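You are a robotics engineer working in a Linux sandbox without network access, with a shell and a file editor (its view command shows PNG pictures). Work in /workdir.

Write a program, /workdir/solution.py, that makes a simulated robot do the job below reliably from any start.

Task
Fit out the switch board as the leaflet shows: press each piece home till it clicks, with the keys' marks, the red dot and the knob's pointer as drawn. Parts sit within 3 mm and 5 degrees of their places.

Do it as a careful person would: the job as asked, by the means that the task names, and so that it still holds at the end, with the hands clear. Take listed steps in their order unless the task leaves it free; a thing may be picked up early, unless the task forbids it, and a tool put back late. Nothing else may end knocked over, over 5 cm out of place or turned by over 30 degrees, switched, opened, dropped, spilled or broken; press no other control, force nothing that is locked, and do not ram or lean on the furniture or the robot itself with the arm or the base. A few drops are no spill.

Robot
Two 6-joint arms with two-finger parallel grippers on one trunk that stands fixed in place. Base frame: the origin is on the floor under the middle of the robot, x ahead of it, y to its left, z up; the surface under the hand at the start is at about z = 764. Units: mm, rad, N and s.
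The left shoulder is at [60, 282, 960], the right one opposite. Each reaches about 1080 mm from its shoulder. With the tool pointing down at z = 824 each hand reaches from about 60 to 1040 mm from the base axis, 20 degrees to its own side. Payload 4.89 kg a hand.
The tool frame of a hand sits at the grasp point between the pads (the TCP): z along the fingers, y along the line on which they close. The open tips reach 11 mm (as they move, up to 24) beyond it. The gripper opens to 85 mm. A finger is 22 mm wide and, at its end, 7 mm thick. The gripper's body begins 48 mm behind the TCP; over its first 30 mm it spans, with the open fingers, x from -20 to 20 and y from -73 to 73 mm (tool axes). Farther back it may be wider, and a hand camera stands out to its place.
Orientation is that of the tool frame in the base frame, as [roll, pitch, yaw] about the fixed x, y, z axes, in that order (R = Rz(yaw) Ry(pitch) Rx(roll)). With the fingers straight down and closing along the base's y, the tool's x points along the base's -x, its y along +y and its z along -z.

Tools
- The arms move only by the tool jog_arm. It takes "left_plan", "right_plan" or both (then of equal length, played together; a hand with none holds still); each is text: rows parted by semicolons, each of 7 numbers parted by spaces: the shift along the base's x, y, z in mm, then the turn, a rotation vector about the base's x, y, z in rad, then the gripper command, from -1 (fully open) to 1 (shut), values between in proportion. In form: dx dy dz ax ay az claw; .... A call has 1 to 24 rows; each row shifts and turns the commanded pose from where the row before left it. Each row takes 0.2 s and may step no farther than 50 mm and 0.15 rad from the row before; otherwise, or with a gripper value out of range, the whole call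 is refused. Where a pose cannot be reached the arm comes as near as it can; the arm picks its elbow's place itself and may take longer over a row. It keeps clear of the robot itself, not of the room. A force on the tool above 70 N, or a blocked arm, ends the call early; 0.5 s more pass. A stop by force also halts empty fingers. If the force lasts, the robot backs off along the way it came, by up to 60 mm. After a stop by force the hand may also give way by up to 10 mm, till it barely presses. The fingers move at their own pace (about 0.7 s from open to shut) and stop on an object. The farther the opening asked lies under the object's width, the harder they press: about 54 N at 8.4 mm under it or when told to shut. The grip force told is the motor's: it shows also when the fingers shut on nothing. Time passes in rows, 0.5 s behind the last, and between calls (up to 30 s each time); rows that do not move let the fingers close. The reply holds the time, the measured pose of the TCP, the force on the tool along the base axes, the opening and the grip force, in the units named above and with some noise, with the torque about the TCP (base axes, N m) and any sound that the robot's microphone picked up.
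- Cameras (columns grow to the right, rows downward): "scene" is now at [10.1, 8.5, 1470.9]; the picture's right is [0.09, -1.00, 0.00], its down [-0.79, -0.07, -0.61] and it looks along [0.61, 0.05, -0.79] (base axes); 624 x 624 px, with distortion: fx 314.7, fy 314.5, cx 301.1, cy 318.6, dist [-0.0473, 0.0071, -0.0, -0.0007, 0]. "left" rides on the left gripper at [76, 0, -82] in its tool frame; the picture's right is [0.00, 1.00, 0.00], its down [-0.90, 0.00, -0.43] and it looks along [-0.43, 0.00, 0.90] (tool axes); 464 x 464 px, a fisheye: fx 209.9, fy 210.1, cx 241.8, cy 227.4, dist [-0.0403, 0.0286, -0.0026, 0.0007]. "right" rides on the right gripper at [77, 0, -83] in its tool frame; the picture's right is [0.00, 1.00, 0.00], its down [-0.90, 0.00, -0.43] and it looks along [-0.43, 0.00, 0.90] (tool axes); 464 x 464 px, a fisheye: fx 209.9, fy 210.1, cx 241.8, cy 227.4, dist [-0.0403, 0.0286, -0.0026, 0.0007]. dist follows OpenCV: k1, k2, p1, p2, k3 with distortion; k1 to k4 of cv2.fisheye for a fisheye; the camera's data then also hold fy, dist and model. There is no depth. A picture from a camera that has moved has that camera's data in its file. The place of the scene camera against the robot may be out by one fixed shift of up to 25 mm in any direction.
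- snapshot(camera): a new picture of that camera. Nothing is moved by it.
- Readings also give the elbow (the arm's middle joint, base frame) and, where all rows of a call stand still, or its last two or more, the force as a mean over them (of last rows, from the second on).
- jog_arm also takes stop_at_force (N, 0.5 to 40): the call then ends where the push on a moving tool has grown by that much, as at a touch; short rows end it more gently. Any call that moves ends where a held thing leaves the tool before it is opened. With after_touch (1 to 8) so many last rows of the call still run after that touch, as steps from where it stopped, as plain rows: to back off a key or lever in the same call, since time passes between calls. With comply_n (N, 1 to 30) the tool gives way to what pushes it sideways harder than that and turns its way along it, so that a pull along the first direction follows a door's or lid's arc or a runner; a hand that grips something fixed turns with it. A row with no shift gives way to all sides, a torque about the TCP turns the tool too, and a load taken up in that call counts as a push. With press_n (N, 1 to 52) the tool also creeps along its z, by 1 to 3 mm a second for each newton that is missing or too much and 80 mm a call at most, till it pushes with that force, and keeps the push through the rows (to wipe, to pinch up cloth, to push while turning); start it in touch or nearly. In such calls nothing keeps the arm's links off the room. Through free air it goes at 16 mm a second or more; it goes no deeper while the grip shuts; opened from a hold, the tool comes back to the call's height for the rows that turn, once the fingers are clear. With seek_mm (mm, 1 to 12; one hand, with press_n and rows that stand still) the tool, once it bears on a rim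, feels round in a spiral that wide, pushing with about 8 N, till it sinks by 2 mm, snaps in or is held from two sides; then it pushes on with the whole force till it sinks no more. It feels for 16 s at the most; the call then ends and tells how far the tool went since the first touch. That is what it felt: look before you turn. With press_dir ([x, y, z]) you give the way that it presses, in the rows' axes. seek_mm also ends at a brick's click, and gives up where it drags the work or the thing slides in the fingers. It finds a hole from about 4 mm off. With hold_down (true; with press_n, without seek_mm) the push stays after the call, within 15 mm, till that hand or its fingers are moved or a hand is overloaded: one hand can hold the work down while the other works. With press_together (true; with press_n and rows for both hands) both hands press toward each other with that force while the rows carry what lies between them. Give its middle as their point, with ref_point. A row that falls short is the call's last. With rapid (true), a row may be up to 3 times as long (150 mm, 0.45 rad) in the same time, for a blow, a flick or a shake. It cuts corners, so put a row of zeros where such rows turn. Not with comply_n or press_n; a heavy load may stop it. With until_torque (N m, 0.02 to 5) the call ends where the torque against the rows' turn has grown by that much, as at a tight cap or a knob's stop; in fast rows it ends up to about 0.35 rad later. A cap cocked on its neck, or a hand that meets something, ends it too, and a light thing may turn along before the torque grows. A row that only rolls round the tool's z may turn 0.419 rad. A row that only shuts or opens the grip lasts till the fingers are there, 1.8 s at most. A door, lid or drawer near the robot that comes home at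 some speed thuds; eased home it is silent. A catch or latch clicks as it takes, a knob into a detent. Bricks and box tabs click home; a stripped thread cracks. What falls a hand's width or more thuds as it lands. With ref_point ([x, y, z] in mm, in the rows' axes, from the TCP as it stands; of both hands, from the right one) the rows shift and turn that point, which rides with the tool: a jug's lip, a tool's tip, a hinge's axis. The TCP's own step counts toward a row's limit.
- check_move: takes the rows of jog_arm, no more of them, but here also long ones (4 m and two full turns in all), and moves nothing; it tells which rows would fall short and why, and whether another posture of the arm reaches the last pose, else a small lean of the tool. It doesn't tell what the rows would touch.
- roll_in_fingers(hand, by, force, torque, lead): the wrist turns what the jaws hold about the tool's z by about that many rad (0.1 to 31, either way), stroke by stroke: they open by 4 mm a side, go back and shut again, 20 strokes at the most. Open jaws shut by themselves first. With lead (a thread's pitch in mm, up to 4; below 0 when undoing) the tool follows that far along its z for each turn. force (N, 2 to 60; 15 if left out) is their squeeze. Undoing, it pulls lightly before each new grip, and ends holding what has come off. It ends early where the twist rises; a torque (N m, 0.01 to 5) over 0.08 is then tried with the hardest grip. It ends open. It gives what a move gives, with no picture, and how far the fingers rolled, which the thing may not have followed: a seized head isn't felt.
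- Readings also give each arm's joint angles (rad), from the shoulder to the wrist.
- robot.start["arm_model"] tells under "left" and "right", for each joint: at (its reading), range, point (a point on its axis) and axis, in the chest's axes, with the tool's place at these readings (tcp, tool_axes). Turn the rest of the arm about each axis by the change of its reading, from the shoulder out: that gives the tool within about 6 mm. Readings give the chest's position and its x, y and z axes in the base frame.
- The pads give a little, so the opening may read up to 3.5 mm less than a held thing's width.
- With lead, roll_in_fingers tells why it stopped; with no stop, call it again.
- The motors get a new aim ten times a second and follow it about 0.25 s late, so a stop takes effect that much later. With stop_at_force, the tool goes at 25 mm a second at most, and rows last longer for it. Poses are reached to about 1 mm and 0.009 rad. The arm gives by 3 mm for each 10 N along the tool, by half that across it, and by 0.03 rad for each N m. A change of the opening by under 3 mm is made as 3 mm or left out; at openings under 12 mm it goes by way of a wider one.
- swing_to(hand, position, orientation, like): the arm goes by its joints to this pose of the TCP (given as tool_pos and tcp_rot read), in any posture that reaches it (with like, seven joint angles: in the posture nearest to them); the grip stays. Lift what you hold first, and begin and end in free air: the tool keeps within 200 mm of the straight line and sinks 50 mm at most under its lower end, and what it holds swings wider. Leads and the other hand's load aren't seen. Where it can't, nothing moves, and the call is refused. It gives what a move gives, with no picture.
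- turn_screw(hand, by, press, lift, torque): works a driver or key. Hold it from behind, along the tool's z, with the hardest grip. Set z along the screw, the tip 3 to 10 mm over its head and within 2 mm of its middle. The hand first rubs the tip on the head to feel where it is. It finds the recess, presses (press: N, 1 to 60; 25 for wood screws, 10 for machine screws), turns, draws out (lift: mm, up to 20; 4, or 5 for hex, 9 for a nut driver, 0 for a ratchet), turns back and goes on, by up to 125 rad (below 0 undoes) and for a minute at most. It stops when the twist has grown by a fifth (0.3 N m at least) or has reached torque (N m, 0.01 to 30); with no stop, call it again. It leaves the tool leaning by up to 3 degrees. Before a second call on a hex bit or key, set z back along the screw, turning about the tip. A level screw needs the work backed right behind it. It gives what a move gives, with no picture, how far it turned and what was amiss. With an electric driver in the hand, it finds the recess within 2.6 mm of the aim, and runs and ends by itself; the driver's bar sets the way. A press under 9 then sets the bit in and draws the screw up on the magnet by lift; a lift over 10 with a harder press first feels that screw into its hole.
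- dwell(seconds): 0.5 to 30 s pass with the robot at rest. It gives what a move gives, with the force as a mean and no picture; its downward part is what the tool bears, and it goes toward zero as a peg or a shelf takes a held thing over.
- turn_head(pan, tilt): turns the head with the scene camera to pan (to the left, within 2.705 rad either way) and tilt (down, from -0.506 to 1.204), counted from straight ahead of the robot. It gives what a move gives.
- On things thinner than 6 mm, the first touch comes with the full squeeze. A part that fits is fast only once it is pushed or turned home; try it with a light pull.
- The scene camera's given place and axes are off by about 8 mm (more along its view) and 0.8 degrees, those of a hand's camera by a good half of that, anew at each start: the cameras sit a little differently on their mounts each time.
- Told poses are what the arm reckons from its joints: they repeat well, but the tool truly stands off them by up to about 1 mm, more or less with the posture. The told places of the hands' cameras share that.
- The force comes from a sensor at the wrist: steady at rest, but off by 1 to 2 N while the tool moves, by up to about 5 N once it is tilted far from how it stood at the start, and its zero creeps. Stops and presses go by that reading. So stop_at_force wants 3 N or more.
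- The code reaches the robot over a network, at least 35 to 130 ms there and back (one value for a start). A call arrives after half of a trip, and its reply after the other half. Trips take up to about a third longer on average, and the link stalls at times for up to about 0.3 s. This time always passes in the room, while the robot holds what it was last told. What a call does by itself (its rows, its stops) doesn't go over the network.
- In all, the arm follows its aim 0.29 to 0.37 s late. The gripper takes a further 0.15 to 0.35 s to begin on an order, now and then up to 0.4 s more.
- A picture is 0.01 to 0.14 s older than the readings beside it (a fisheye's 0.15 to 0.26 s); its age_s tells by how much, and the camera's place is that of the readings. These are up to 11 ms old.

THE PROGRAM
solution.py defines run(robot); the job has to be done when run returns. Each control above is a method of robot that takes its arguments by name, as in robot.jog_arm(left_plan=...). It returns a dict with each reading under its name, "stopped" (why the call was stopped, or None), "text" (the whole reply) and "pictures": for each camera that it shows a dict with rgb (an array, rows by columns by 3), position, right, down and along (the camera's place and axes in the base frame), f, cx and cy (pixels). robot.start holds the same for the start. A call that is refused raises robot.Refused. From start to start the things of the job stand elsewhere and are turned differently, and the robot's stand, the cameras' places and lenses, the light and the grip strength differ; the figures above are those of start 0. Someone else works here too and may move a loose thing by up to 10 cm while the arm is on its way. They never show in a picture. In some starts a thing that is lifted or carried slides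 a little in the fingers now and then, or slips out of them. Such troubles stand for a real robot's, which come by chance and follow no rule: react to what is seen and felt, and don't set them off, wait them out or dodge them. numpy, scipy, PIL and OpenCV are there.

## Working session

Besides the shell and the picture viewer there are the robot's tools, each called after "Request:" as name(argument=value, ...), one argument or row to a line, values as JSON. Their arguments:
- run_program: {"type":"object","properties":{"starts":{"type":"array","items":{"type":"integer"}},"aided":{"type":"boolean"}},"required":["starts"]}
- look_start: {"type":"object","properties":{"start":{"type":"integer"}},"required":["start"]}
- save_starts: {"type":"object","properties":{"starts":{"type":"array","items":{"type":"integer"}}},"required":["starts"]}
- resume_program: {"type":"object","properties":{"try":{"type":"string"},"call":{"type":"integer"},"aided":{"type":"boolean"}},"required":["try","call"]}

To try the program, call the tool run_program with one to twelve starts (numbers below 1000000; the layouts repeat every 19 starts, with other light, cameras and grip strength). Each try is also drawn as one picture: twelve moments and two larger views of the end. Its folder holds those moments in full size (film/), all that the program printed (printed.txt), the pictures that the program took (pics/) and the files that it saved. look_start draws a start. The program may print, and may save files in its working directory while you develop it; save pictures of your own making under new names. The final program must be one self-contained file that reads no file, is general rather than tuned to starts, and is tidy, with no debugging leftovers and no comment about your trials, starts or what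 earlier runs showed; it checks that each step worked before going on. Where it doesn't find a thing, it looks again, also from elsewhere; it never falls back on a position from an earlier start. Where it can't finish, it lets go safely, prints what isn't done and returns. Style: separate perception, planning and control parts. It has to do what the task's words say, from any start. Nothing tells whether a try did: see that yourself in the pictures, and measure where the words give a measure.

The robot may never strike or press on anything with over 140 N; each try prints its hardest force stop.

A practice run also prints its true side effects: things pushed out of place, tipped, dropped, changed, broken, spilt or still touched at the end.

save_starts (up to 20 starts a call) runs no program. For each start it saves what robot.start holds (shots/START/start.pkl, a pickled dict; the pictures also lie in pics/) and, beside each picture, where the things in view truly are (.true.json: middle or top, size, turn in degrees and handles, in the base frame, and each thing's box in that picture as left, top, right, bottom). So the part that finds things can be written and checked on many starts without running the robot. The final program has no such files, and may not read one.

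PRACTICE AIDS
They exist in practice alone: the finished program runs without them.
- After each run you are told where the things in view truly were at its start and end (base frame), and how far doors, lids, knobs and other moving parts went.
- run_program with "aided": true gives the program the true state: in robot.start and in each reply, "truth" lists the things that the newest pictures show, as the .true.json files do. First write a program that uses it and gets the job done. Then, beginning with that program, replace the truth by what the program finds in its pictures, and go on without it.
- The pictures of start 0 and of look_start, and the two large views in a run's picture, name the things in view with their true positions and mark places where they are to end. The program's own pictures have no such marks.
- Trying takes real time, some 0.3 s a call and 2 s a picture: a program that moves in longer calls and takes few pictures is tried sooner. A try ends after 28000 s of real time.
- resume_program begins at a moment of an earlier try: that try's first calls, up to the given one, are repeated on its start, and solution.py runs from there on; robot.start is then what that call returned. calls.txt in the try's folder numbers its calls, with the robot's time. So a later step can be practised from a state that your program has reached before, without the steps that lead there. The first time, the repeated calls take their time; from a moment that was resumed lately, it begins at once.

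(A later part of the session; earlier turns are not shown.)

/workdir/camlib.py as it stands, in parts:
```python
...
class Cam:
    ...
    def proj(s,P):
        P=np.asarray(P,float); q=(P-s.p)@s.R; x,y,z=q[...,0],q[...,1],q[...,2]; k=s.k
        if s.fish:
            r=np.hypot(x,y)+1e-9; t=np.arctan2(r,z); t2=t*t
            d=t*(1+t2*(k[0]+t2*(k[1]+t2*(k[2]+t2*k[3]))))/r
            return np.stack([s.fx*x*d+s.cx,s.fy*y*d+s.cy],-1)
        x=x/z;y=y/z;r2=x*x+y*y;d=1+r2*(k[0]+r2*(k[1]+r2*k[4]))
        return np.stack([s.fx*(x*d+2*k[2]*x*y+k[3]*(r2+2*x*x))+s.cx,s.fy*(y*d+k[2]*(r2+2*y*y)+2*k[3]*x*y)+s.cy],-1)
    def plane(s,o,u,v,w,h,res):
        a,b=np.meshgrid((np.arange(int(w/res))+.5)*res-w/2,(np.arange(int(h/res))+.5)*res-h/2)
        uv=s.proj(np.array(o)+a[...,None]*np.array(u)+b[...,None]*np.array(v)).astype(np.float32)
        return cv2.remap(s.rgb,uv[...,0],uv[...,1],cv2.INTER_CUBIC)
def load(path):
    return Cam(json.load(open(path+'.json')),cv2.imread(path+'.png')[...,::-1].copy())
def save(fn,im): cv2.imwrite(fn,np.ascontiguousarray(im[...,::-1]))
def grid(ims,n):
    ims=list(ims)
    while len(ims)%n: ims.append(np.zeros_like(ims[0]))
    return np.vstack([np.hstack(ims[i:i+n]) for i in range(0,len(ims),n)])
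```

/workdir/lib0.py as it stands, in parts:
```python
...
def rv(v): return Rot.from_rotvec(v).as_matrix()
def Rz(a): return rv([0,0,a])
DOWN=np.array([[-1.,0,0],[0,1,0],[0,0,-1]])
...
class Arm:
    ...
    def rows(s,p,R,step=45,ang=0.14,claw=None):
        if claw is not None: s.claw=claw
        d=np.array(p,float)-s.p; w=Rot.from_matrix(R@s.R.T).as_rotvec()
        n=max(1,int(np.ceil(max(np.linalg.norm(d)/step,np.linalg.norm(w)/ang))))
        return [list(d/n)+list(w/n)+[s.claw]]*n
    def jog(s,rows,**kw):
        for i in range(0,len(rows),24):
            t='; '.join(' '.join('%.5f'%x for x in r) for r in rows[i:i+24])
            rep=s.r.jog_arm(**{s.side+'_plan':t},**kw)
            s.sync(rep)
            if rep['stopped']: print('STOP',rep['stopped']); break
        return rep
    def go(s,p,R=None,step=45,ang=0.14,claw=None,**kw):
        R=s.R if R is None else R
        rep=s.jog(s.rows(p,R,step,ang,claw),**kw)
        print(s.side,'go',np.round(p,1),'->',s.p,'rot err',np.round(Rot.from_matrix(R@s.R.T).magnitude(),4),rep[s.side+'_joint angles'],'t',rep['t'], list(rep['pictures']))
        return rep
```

```bash
cd /workdir; python3 - <<'E'
from camlib import *
import glob
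fs=sorted(glob.glob('runs/004_start1/pics/*.png'))[3:]
print(len(fs),[f[-13:-4] for f in fs])
ims=[load(f[:-4]).rgb for f in fs]
save('pics/a.png',grid([cv2.resize(i,None,fx=2,fy=2,interpolation=cv2.INTER_CUBIC) for i in ims[:2]],2))
out=[]
P={'sw':[818,315,789],'swl':[900,145,784],'bell':[881,285,784],'fuse':[723,205,790],'pl':[583,241,784],'reg':[723,-185,791],'sock':[862,-223,788],'knob':[644,-179,781],'nl':[599,-70,784]}
def crop(c,p,size=75,n=310):
    p=np.array(p,float); z=p-c.p; z/=np.linalg.norm(z); x=np.cross(z,[0,0,1.]); 
    if np.linalg.norm(x)<0.3: x=-c.R[:,0]-z*(z@-c.R[:,0])
    x/=np.linalg.norm(x); y=np.cross(z,x)
    return c.plane(p,x,y,size,size,size/n)[:n-1,:n-1]
k=5
for name in P:
    if name=='reg': k+=5
    for j in range(4):
        out.append(crop(load(fs[k][:-4]),P[name])); k+=1
save('pics/b.png',grid(out[:18],6)); save('pics/c.png',grid(out[18:],6))
E
```

```text
46 ['/005_left', '/008_left', '/012_left', '/016_left', '/020_left', '/023_left', '/027_left', '/031_left', '/035_left', '/038_left', '/042_left', '/046_left', '/049_left', '/053_left', '/056_left', '/060_left', '/063_left', '/067_left', '/070_left', '/074_left', '/078_left', '/081_left', '/085_left', '/089_left', '/092_left', '097_right', '101_right', '104_right', '108_right', '111_right', '115_right', '118_right', '122_right', '125_right', '129_right', '132_right', '136_right', '139_right', '142_right', '146_right', '149_right', '153_right', '156_right', '159_right', '163_right', '166_right']
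```

View /workdir/pics/a.png

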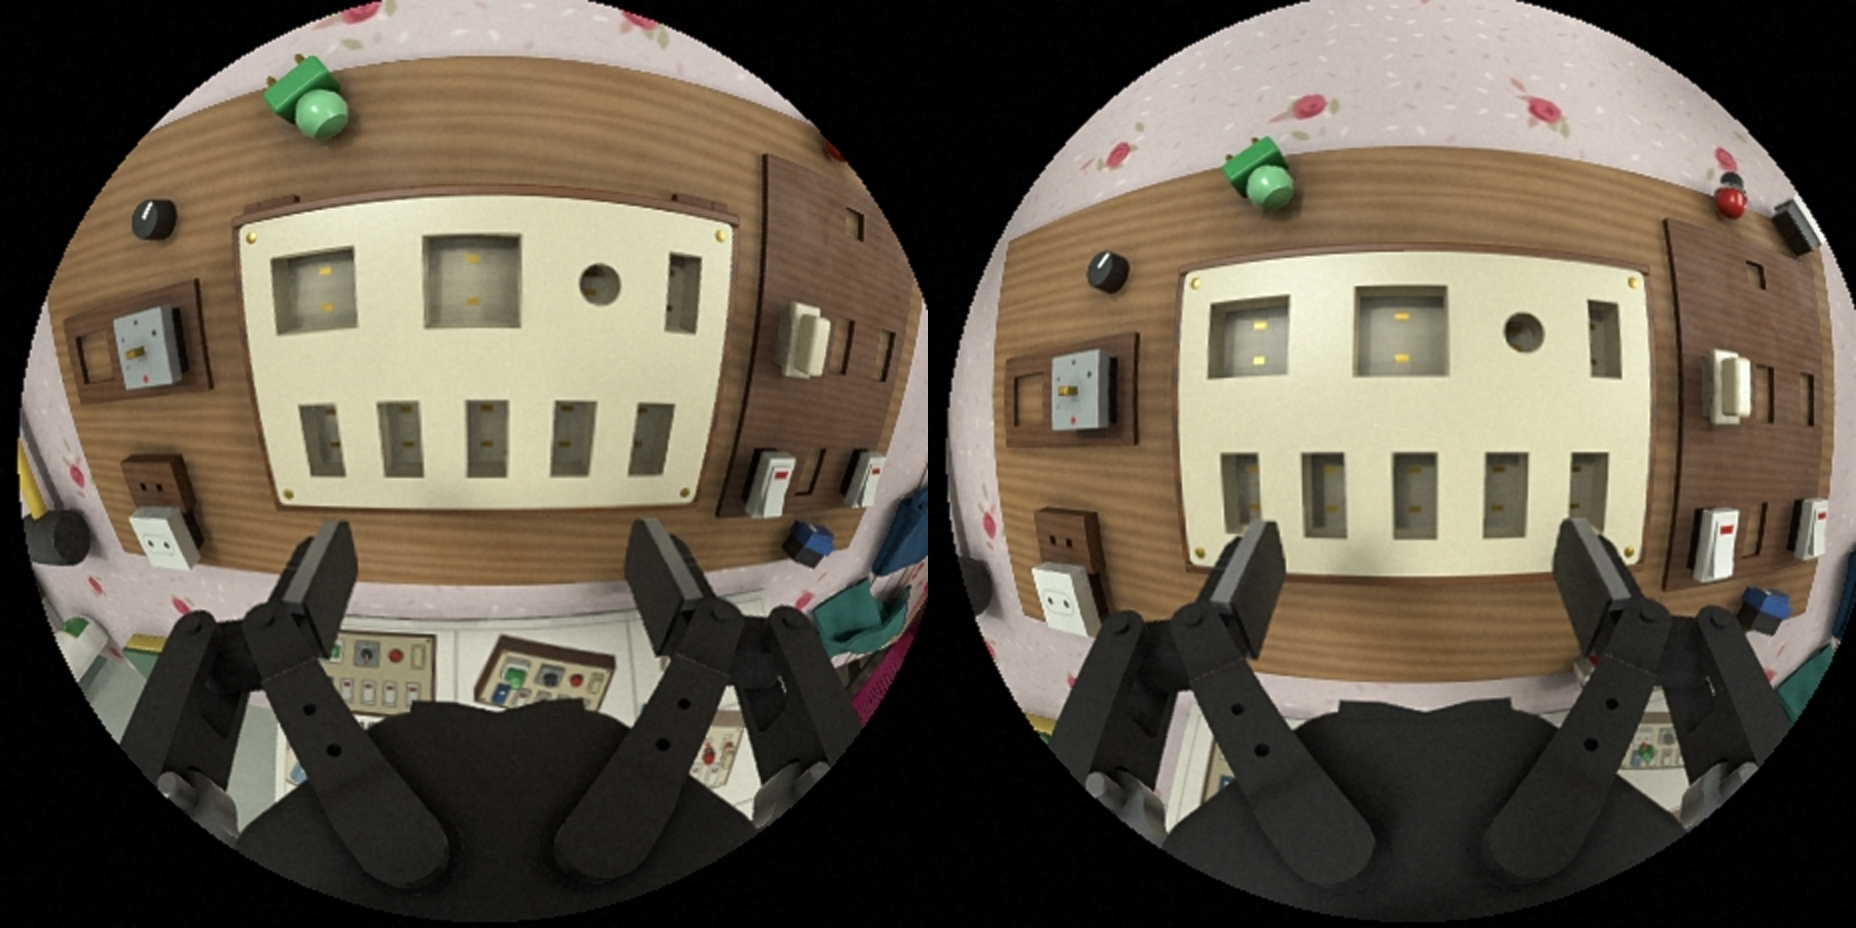

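View /workdir/pics/b.png

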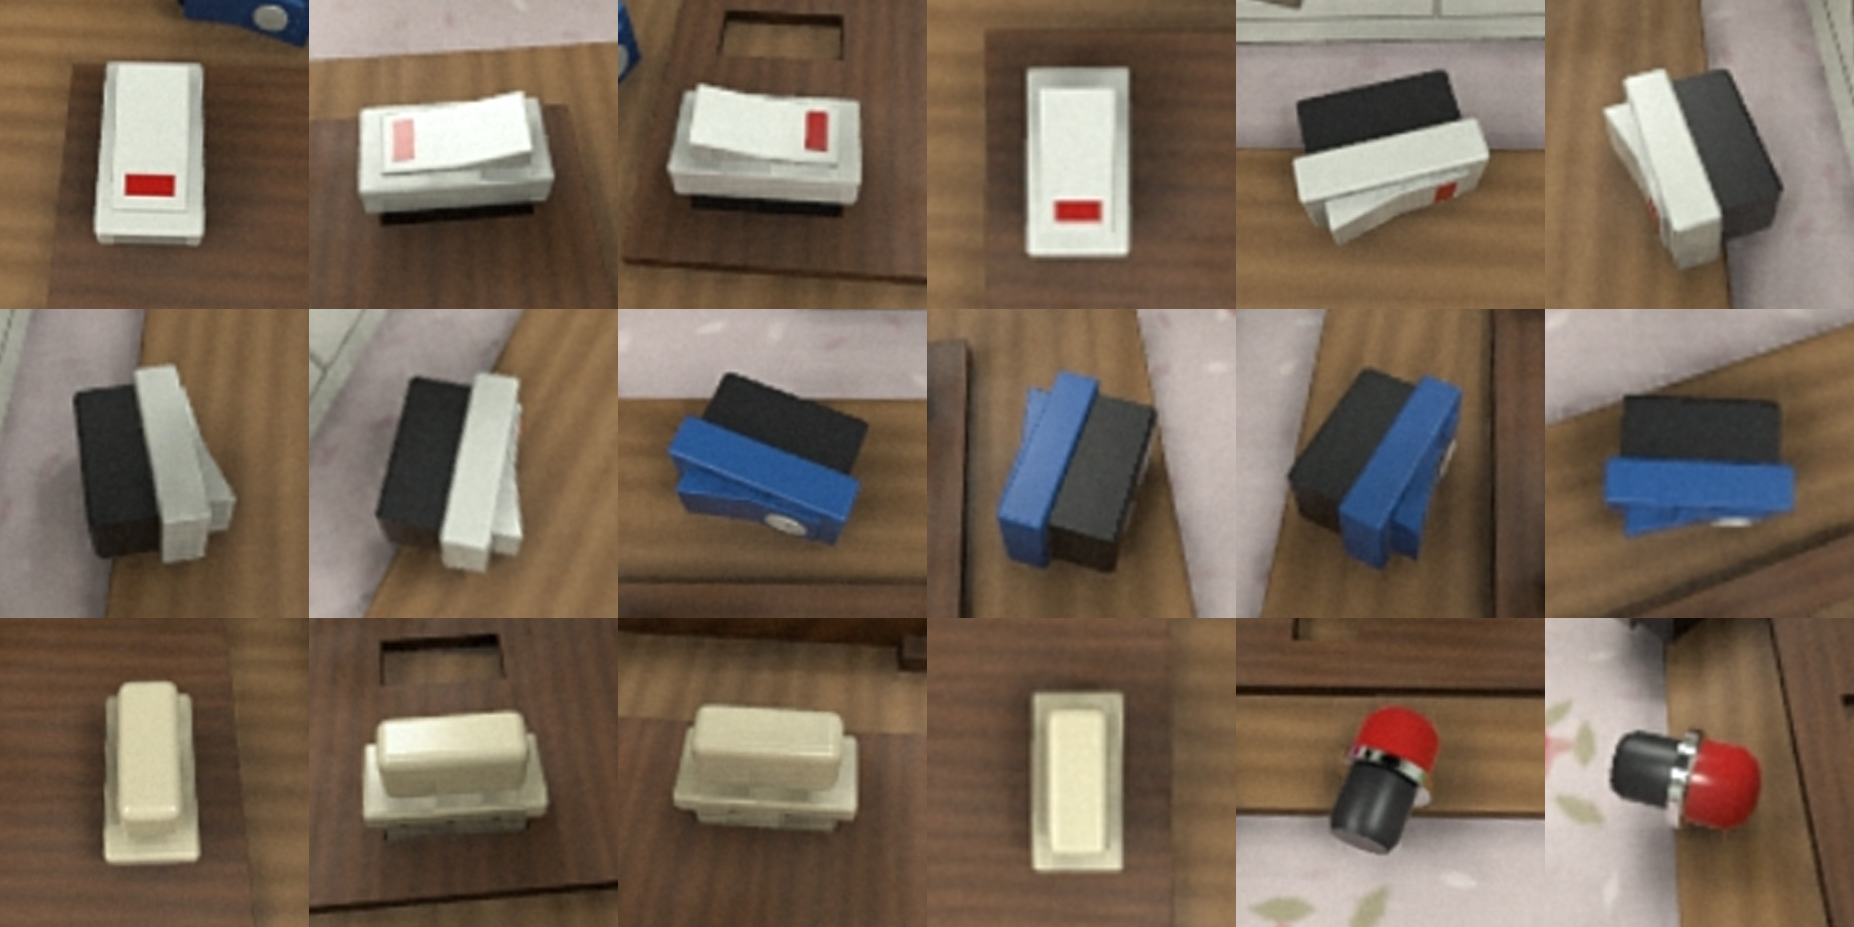

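View /workdir/pics/c.png

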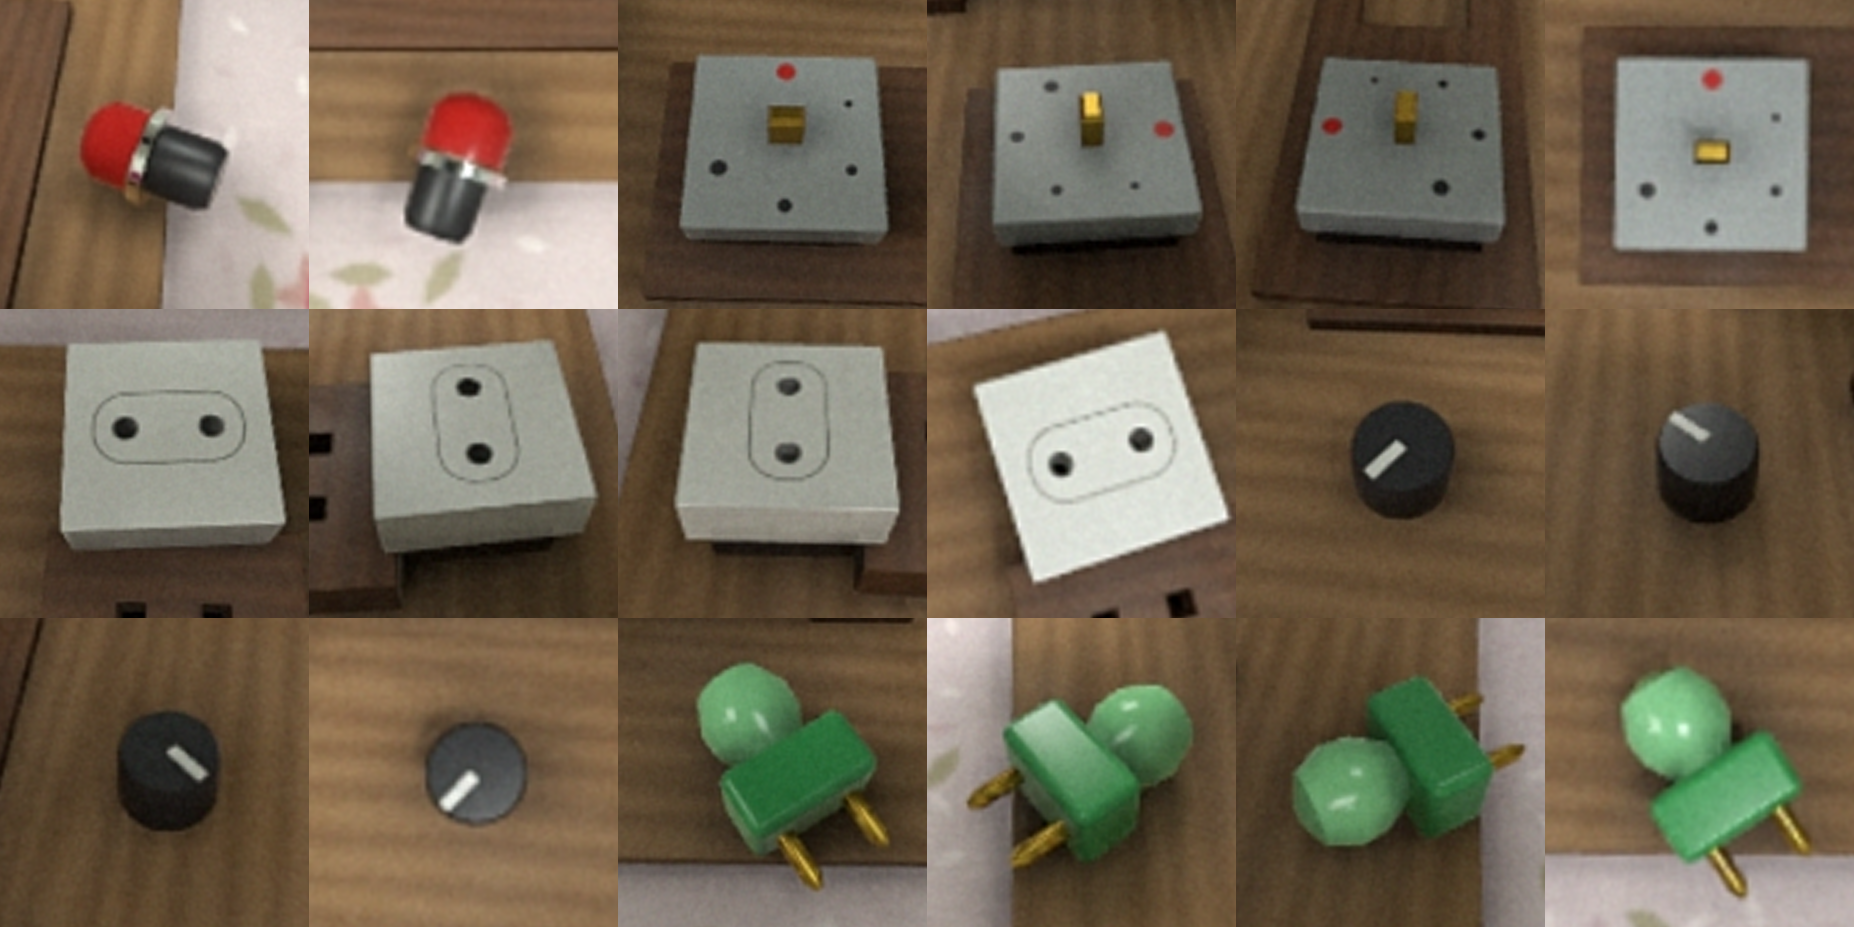

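```bash
cd /workdir
python3 - <<'E'
from camlib import *
c=load('runs/004_start1/pics/008_left')
def ruler(im,w,h,res,step=10):
    im=im.copy(); ov=im.copy()
    for a in range(-int(w/2)//step*step,int(w/2)+1,step):
        x=int((a+w/2)/res); cv2.line(ov,(x,0),(x,im.shape[0]),(0,255,255),1)
        if a%(2*step)==0: cv2.putText(im,str(-a),(x-10,12),0,.4,(255,255,255),1)
    for a in range(-int(h/2)//step*step,int(h/2)+1,step):
        y=int((a+h/2)/res); cv2.line(ov,(0,y),(im.shape[1],y),(0,255,255),1)
        if a%(2*step)==0: cv2.putText(im,str(-a),(2,y+4),0,.4,(255,255,255),1)
    return cv2.addWeighted(im,.8,ov,.2,0)
save('pics/a.png',ruler(c.plane([743,20,812],[0,-1,0],[-1,0,0],260,180,.2),260,180,.2))
E
cat > ex3.py <<'E'
def run(robot):
    L=Arm(robot,'left'); R=Arm(robot,'right')
    B=np.array([t for t in robot.start['truth'] if t['name']=='switch board'][0]['centre'])
    log={'start':robot.start,'views':[]}
    R.go([450,-420,1000],DOWN)
    def look(arm,cam,yaw,tilt):
        Rt=Rz(yaw)@rv([0,-tilt,0])@DOWN
        p=np.array(cam)-Rt@np.array([76,0,-82.])
        arm.jog(arm.rows(p,Rt)+[[0,0,0,0,0,0,-1]]*2)
        log['views'].append(robot.snapshot(camera=arm.side))
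    for arm,s in ((L,1),(R,-1)):
        for dx,dy,z in ((-170,240,200),(20,240,200),(20,90,200),(-170,70,200)):
            look(arm,B+[dx,s*dy,z],0,-0.25)
        for yaw,tilt in ((0,0),(1.2,0),(-1.2,0)):
            look(arm,B+Rz(yaw)@np.array([-60,0,160]),yaw,tilt)
        arm.go([450,420*s,1000],DOWN)
    pickle.dump(log,open('log.pkl','wb'))
E
sed -i 's/^        print(s.side,.go.*$//' lib0.py; cat lib0.py ex3.py > solution.py
```

```text
(no output)
```

View /workdir/pics/a.png

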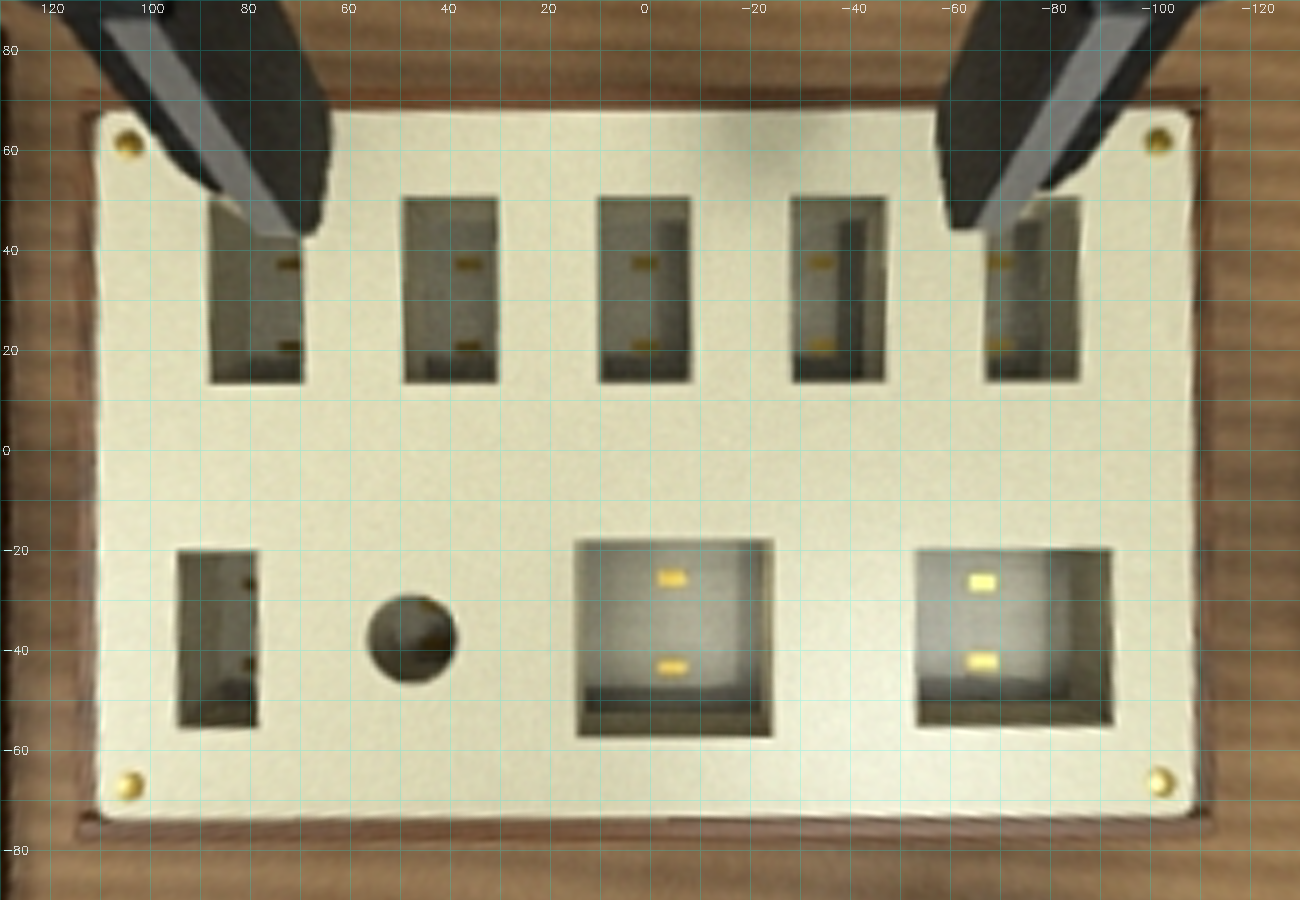

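Request:
run_program(
  starts=[0],
  aided=true,
)

```text
start 0: the program ran to its end; ended at 45 s after 31 calls; force stops 0; side effects: none; picture: runs/005_start0/film.png
truly, at the start (base frame, mm): piano switch middle [818.0, 315.0, 789.0], turned -90.0 degrees; piano switch middle [752.0, 158.0, 784.0], turned 90.0 degrees; piano switch middle [870.0, -108.0, 784.0], turned 115.0 degrees; piano switch middle [562.0, 301.0, 780.0], turned -173.0 degrees; bell push middle [723.0, 260.0, 789.0], turned -90.0 degrees; china fuse middle [588.0, 38.0, 783.0], turned 111.0 degrees; pilot lamp middle [898.0, 279.0, 785.0], turned -48.0 degrees; fan regulator middle [620.0, -53.0, 791.0], turned 12.0 degrees; two-pin socket middle [877.0, -197.0, 788.0], turned 100.0 degrees; fan knob middle [690.0, -133.0, 781.0], turned -105.0 degrees; night lamp middle [823.0, -225.0, 802.0], turned -90.0 degrees; switch board middle [743.0, 20.0, 792.0], turned -90.0 degrees; switch parts board middle [743.0, 20.0, 776.0], turned -90.0 degrees; rubber mallet middle [760.0, -450.0, 793.0], turned 6.0 degrees
truly, at the end (base frame, mm): piano switch middle [818.0, 315.0, 789.0], turned -90.0 degrees; piano switch middle [752.0, 158.0, 784.0], turned 90.0 degrees; piano switch middle [870.0, -108.0, 784.0], turned 115.0 degrees; piano switch middle [562.0, 301.0, 780.0], turned -173.0 degrees; bell push middle [723.0, 260.0, 789.0], turned -90.0 degrees; china fuse middle [588.0, 38.0, 783.0], turned 111.0 degrees; pilot lamp middle [898.0, 279.0, 785.0], turned -48.0 degrees; fan regulator middle [620.0, -53.0, 791.0], turned 12.0 degrees; two-pin socket middle [877.0, -197.0, 788.0], turned 100.0 degrees; fan knob middle [690.0, -133.0, 781.0], turned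 -105.0 degrees; night lamp middle [823.0, -225.0, 802.0], turned -90.0 degrees; yellow t-shirt middle [462.0, -750.0, 786.0], its own corners (two of the hem, then the upper outer ends) [[411.0, -773.0, 767.0], [466.0, -744.0, 766.0], [494.0, -812.0, 765.0], [418.0, -635.0, 765.0]], the middle of its top edge [507.0, -715.0, 766.0], 22% lying open
truly, parts that move: right tool box catch turns from 0 (shut) to 100 (open) degrees: 0 at the start, 0 to 0 on the way, 0 at the end
```

```bash
mkdir -p /workdir/src; cd /workdir; cat > src/a_geometry.py <<'E'
"""Fit out the switch board as its leaflet shows.

The file has five parts: geometry, the shapes of the things, perception,
planning and control.  Lengths are in mm, angles in rad, forces in N.  A pose
is a 4 x 4 matrix in the robot's base frame unless its name says otherwise.
"""
import itertools
from dataclasses import dataclass, field

import cv2
import numpy as np
from scipy import ndimage
from scipy.optimize import least_squares
from scipy.spatial import ConvexHull
from scipy.spatial.transform import Rotation

# =============================================================================
# Geometry
# =============================================================================

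X, Y, Z = np.eye(3)


def unit(v):
    v = np.asarray(v, float)
    return v / np.maximum(np.linalg.norm(v, axis=-1, keepdims=True), 1e-12)


def turn(vector):
    """The rotation matrix of a rotation vector."""
    return cv2.Rodrigues(np.asarray(vector, float))[0]


def turn_vector(matrix):
    return Rotation.from_matrix(matrix).as_rotvec()


def pose(rotation=None, position=(0, 0, 0)):
    out = np.eye(4)
    if rotation is not None:
        out[:3, :3] = rotation
    out[:3, 3] = position
    return out


def inverse(p):
    return pose(p[:3, :3].T, -p[:3, :3].T @ p[:3, 3])


def apply(p, points):
    return np.asarray(points, float) @ p[:3, :3].T + p[:3, 3]


def shifted(p, shift):
    return pose(p[:3, :3], p[:3, 3] + shift)


def nudged(p, step):
    """A pose shifted by step[:3] and turned about its own origin by step[3:]."""
    return pose(turn(step[3:]) @ p[:3, :3], p[:3, 3] + step[:3])


def offset_between(a, b):
    """The step that nudges pose a onto pose b."""
    return np.r_[b[:3, 3] - a[:3, 3], turn_vector(b[:3, :3] @ a[:3, :3].T)]


def wrap(angle):
    return (angle + np.pi) % (2 * np.pi) - np.pi


def angle_between(a, b):
    return float(np.arccos(np.clip(unit(a) @ unit(b), -1, 1)))


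def levelling(direction, onto=Z):
    """The shortest rotation that brings a direction onto another."""
    axis = np.cross(unit(direction), onto)
    if np.linalg.norm(axis) < 1e-6:
        axis = np.cross(onto, X if abs(onto[0]) < 0.9 else Y)
    return turn(unit(axis) * angle_between(direction, onto))


def triangle_points(a, b, c, spacing):
    """Evenly spread points on a triangle."""
    area = np.linalg.norm(np.cross(b - a, c - a)) / 2
    count = max(1, int(round(area / spacing ** 2)))
    k = np.arange(count)
    s, t = np.sqrt((k + 0.5) / count), (k * 0.618034 + 0.5) % 1
    return a + s[:, None] * ((b - a) * (1 - t[:, None]) + (c - a) * t[:, None]), area / count


class Solid:
    """The convex hull of some points, rounded off by a radius, in one colour."""

    def __init__(self, points, colour, radius=0.0):
        self.points = np.asarray(points, float)
        self.colour, self.radius = colour, radius
        self.hull = ConvexHull(self.points)
        self.planes = np.unique(self.hull.equations.round(5) + 0.0, axis=0)
        self.planes[:, 3] -= radius

    def edge_samples(self, spacing):
        """Rows of point, direction and the normals of the two faces that meet there."""
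        hull, rows = self.hull, []
        for a, neighbours in enumerate(hull.neighbors):
            for corner, b in enumerate(neighbours):
                na, nb = hull.equations[a, :3], hull.equations[b, :3]
                if a < b and na @ nb < 0.99995:
                    p, q = self.points[np.delete(hull.simplices[a], corner)]
                    count = max(1, int(round(np.linalg.norm(q - p) / spacing)))
                    for t in (np.arange(count) + 0.5) / count:
                        rows.append([p + t * (q - p), unit(q - p), na, nb])
        return np.array(rows)

    def surface_samples(self, spacing):
        """Points on the faces, their normals and the area that each stands for."""
        points, normals, areas = [], [], []
        for simplex, plane in zip(self.hull.simplices, self.hull.equations):
            spread, area = triangle_points(*self.points[simplex], spacing)
            points.append(spread + self.radius * plane[:3])
            normals.append(np.tile(plane[:3], (len(spread), 1)))
            areas.append(np.full(len(spread), area))
        return np.vstack(points), np.vstack(normals), np.concatenate(areas)


def box(xs, ys, zs, colour, radius=0.0):
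    """A box; each extent is a (low, high) pair or a width about zero."""
    spans = [(-s / 2, s / 2) if np.isscalar(s) else s for s in (xs, ys, zs)]
    spans = [(low + radius, high - radius) for low, high in spans]
    return Solid(list(itertools.product(*spans)), colour, radius)


def lathe(profile, colour, centre=(0, 0), sides=20):
    """A convex round body about z, from (radius, z) pairs."""
    angles = np.arange(sides) * 2 * np.pi / sides
    grow = 2 / (1 + np.cos(np.pi / sides))
    return Solid([(centre[0] + grow * r * np.cos(a), centre[1] + grow * r * np.sin(a), z)
                  for r, z in profile for a in angles], colour)


def moved(solid, p):
    return Solid(apply(p, solid.points), solid.colour, solid.radius)


class Shape:
    """A rigid union of solids, with samples of its edges and its surface."""

    def __init__(self, solids, spacing=2.0):
        self.solids = solids
        self.planes = np.vstack([s.planes for s in solids])
        self.first_plane = np.cumsum([0] + [len(s.planes) for s in solids[:-1]])
        edges = [s.edge_samples(spacing) for s in solids]
        self.edge_owner = np.concatenate([np.full(len(e), i) for i, e in enumerate(edges)])
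        self.edge_radius = np.array([s.radius for s in solids])[self.edge_owner]
        self.edges = np.vstack(edges)
        faces = [s.surface_samples(spacing) for s in solids]
        owner = np.concatenate([np.full(len(f[0]), i) for i, f in enumerate(faces)])
        points, normals, areas = (np.concatenate([f[k] for f in faces]) for k in range(3))
        outer = self.depth_inside(points + 0.3 * normals) < 0
        self.points, self.normals, self.areas = points[outer], normals[outer], areas[outer]
        self.owner = owner[outer]
        corners = np.vstack([s.points + s.radius * d for s in solids for d in np.r_[np.eye(3), -np.eye(3)]])
        self.corners = corners[ConvexHull(corners).vertices]
        self.centre = (corners.min(0) + corners.max(0)) / 2
        self.reach = np.linalg.norm(corners - self.centre, axis=1).max()

    def depth_inside(self, points):
        """How deep points lie in the shape; negative outside."""
        outside = points @ self.planes[:, :3].T + self.planes[:, 3]
        return -np.maximum.reduceat(outside, self.first_plane, axis=1).min(axis=1)

    def hides(self, points, eye, owner=None, margin=-0.15):
        """Whether the shape stands between each point and the eye."""
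        normals = self.planes[:, :3].T.astype(np.float32)
        start = (points.astype(np.float32) @ normals) + (self.planes[:, 3] - margin).astype(np.float32)
        slope = (eye - points).astype(np.float32) @ normals
        slope[np.abs(slope) < 1e-6] = 1e-6
        cross = -start / slope
        enter = np.maximum.reduceat(np.where(slope < 0, cross, 0), self.first_plane, axis=1)
        leave = np.minimum.reduceat(np.where(slope > 0, cross, 1), self.first_plane, axis=1)
        hit = enter < leave
        if owner is not None:
            hit[np.arange(len(points)), owner] = False
        return hit.any(axis=1)

    def visible_edges(self, eye):
        """Edge samples seen from an eye: points, directions, outward normals, outline flags, indices."""
        points, along, na, nb = self.edges.transpose(1, 0, 2)
        sight = unit(eye - points)
        facing_a, facing_b = (na * sight).sum(1), (nb * sight).sum(1)
        outline = (facing_a > 0) != (facing_b > 0)
        crease = (np.minimum(facing_a, facing_b) > 0.2) & ((na * nb).sum(1) < 0.6) & (self.edge_radius < 1.6)
        index = np.flatnonzero((outline | crease) & (np.abs((along * sight).sum(1)) < 0.93))
        middle = unit(na + nb)[index]
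        out = unit(np.cross(along[index], sight[index]))
        out *= np.where((out * middle).sum(1) < 0, -1, 1)[:, None]
        points = points[index] + self.edge_radius[index, None] * np.where(outline[index, None], out, middle)
        seen = ~self.hides(points, eye, self.edge_owner[index])
        return points[seen], along[index][seen], out[seen], outline[index][seen], index[seen]
E
cat > fitlib.py <<'E'
# offline measuring tools
import sys, glob, json, pickle
exec(open('/workdir/src/a_geometry.py').read())
from camlib import Cam, load, save, grid
def lin(rgb): return (rgb.astype(np.float32)/255)**2.2
def measure(img,uv,nrm,R,prior=None):
    s=np.arange(-R-1,R+1.01,0.5); tan=np.c_[-nrm[:,1],nrm[:,0]]
    prof=0
    for k in (-0.8,0,0.8):
        p=(uv[:,None]+s[None,:,None]*nrm[:,None]+k*tan[:,None]).astype(np.float32)
        prof=prof+cv2.remap(img,p[...,0],p[...,1],cv2.INTER_CUBIC)/3
    g=np.linalg.norm(prof[:,2:]-prof[:,:-2],axis=2); s=s[1:-1]
    pk=(g[:,1:-1]>=g[:,:-2])&(g[:,1:-1]>=g[:,2:])
    sc=np.where(pk,np.sqrt(g[:,1:-1])*np.exp(-0.5*(s[1:-1]/(0.7*R))**2),0); j=sc.argmax(1)+1; i=np.arange(len(uv))
    a,b,c=g[i,j-1],g[i,j],g[i,j+1]
    d=s[j]+0.5*0.5*(a-c)/np.minimum(a-2*b+c,-1e-9)
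    pol=np.sign((prof[i,j+2]-prof[i,j]).sum(1))
    return d,np.where(sc.max(1)>0,b,0),pol
def corrected(c,he):
    import copy
    c=copy.copy(c); c.p=c.p+c.R@he[:3]; c.R=c.R@turn(he[3:6]); return c
def overlay(c,shape,T,size=75,n=400):
    p=apply(T,shape.centre); z=unit(p-c.p); x=unit(c.R[:,0]-z*(z@c.R[:,0])); y=np.cross(z,x)
    im=c.plane(p,x,y,size,size,size/n)[:n-1,:n-1].copy()
    P=apply(T,shape.visible_edges(apply(inverse(T),c.p))[0]); d=P-c.p; Q=c.p+d*(np.linalg.norm(p-c.p)/(d@z))[:,None]-p
    for q in Q: cv2.circle(im,(int(((q@x+size/2)*n/size-.5)*16),int(((q@y+size/2)*n/size-.5)*16)),14,(255,0,255),-1,cv2.LINE_AA,4)
    return im
E
cat > plate_fit.py <<'E'
from fitlib import *
def plate(par):
    P=[];D=[]
    def rect(cx,cy,w,h,sp=3,skip=1.5):
        for s in (-1,1):
            for t in np.linspace(-1,1,8): 
                P.append((cx+s*w/2,cy+t*(h/2-skip),0));D.append((0,1,0))
                P.append((cx+t*(w/2-skip),cy+s*h/2,0));D.append((1,0,0))
    for k in range(5): rect(par[0],par[1]*(2-k),par[2],par[3])
    rect(*par[4:8]); rect(*par[8:12]); rect(*par[12:16])
    for a in np.arange(20)*np.pi/10: P.append((par[16]+par[18]/2*np.cos(a),par[17]+par[18]/2*np.sin(a),0));D.append((-np.sin(a),np.cos(a),0))
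    rect(0,0,par[19],par[20],skip=10)
    return np.array(P),np.array(D,float)
par0=np.array([36,40,38,19.5, -36,88,37,17, -36,-6,41,41, -36,-77,37,41, -36,48,19, 146,226.])
def fit(cams,B,free=True,par=par0,gam=False,verbose=True):
    n=len(cams); x=np.r_[np.zeros(6),B,0,0,0,0.,par]
    imgs=[c.rgb.astype(np.float32)/255 if gam else lin(c.rgb) for c in cams]
    def pts(x):
        P,D=plate(x[13:]); T=pose(turn(x[9:12]),x[6:9]); return apply(T,P),D@T[:3,:3].T
    for R in (12,8,5,3,2,1.5,1.5):
        P,D=pts(x); M=[]
        for c,im in zip(cams,imgs):
            cc=corrected(c,x[:6]); uv=cc.proj(P); t=unit(cc.proj(P+D)-uv); nr=np.c_[-t[:,1],t[:,0]]
            d,g,pol=measure(im,uv,nr,R); ok=(g>0.06)&(np.hypot(uv[:,0]-232,uv[:,1]-232)<215)&(uv[:,1]<255)
            M.append((uv+d[:,None]*nr,nr,ok,pol))
        def res(x,split=False):
            P,D=pts(x); out=[]
            for c,(m,nr,ok,pol) in zip(cams,M): out.append((((corrected(c,x[:6]).proj(P)-m)*nr).sum(1)+x[12]*pol)[ok])
            if split: return out
            w=np.full(len(par),0.05 if free and R<4 else 100.); w[1]=100
            return np.r_[np.concatenate(out),x[:3]/10,x[3:6]/0.02,(x[13:]-par)*w,x[12]*(1 if R<4 else 100),x[9:11]*1000]
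        x=least_squares(res,x,loss='cauchy',f_scale=R/6,x_scale='jac',max_nfev=15).x
    if verbose:
        print('he',x[:3].round(2),np.degrees(x[3:6]).round(2),'B',x[6:9].round(2),np.degrees(x[9:12]).round(2),'bias',x[12].round(3),'mad',[np.median(np.abs(r)).round(2) for r in res(x,True) if len(r)])
        if free: print(x[13:].round(2))
    return x
if __name__=='__main__':
    np.set_printoptions(suppress=True,linewidth=200,legacy='1.25')
    for run,B in (('004_start1',[743,20,812]),('005_start0',[743,20,812])):
      for side in ('left','right'):
        fs=sorted(glob.glob(f'runs/{run}/pics/*{side}.png'))[1:]
        fs=fs[:5] if run[2]=='4' else fs[2:]
        for gam in (False,True): fit([load(f[:-4]) for f in fs],B,gam=gam)
E
python3 plate_fit.py
```

```text
he [-2.27  1.75 -5.63] [-0.19  0.04  0.35] B [742.15  19.07 812.5 ] [ 0.14  0.01 -0.19] bias 0.222 mad [0.13, 0.13, 0.09, 0.09, 0.15]
[ 35.98  40.    38.72  19.58 -36.1   87.99  36.6   16.56 -36.13  -5.98  40.72  40.66 -36.08 -76.08  36.72  40.63 -36.11  47.98  18.5  146.1  226.15]
he [-2.27  1.79 -5.64] [-0.18  0.04  0.36] B [742.2   19.08 812.52] [ 0.13  0.   -0.19] bias 0.012 mad [0.12, 0.14, 0.09, 0.07, 0.15]
[ 35.94  40.    38.72  19.57 -36.16  88.    36.6   16.64 -36.15  -6.01  40.75  40.72 -36.11 -76.09  36.78  40.73 -36.14  48.01  18.43 146.02 225.97]
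he [ 3.23 -1.52 -6.4 ] [-0.69 -0.23 -0.09] B [742.5   19.66 812.76] [ 0.    0.23 -0.21] bias 0.095 mad [0.15, 0.15, 0.1, 0.09, 0.09]
[ 35.93  40.    38.88  19.78 -36.16  87.87  36.74  16.85 -36.14  -6.08  40.7   40.78 -36.08 -75.92  36.65  40.58 -36.15  47.87  18.7  145.79 225.6 ]
he [ 3.13 -1.68 -6.31] [-0.72 -0.19 -0.16] B [742.52  19.67 812.67] [ 0.    0.19 -0.15] bias -0.088 mad [0.13, 0.12, 0.1, 0.09, 0.1]
[ 35.9   40.    38.78  19.76 -36.2   87.88  36.71  16.85 -36.18  -6.11  40.69  40.81 -36.07 -75.97  36.69  40.62 -36.19  47.88  18.62 145.76 225.43]
he [  3.59  -0.67 -17.95] [-0.18  0.02  0.78] B [742.28  19.66 818.3 ] [ 0.    0.   -0.89] bias -0.032 mad [0.09, 0.1, 0.08, 0.06]
[ 35.92  40.    38.96  19.92 -35.98  87.91  36.85  16.93 -36.03  -5.96  40.98  40.91 -36.04 -75.9   36.87  40.8  -36.    47.95  18.75 145.3  225.31]
he [  3.53  -0.82 -17.66] [-0.18  0.04  0.76] B [742.29  19.63 818.07] [ 0.01  0.   -0.88] bias -0.268 mad [0.11, 0.12, 0.09, 0.08]
[ 35.9   40.    38.65  19.69 -36.05  87.95  36.42  16.62 -36.02  -6.    40.83  40.84 -35.99 -75.92  36.77  40.75 -36.    47.94  18.37 145.44 225.45]
he [-0.69 -0.02 -1.77] [ 0.02 -0.3  -0.29] B [742.39  19.81 810.6 ] [ 0.    0.2  -0.17] bias -0.064 mad [0.1, 0.19, 0.11, 0.07]
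[ 35.89  40.    39.03  19.98 -36.04  87.91  36.75  16.98 -36.11  -5.99  40.88  40.98 -36.12 -75.72  36.85  40.63 -36.03  48.02  18.74 145.31 225.2 ]
he [-0.8  -0.28 -1.71] [-0.05 -0.26 -0.33] B [742.32  19.77 810.6 ] [ 0.01  0.   -0.13] bias -0.251 mad [0.11, 0.24, 0.12, 0.08]
[ 35.88  40.    38.57  19.65 -36.03  87.97  36.47  16.68 -36.09  -6.04  40.69  40.83 -36.07 -75.77  36.68  40.49 -36.01  48.    18.41 145.38 225.29]
```

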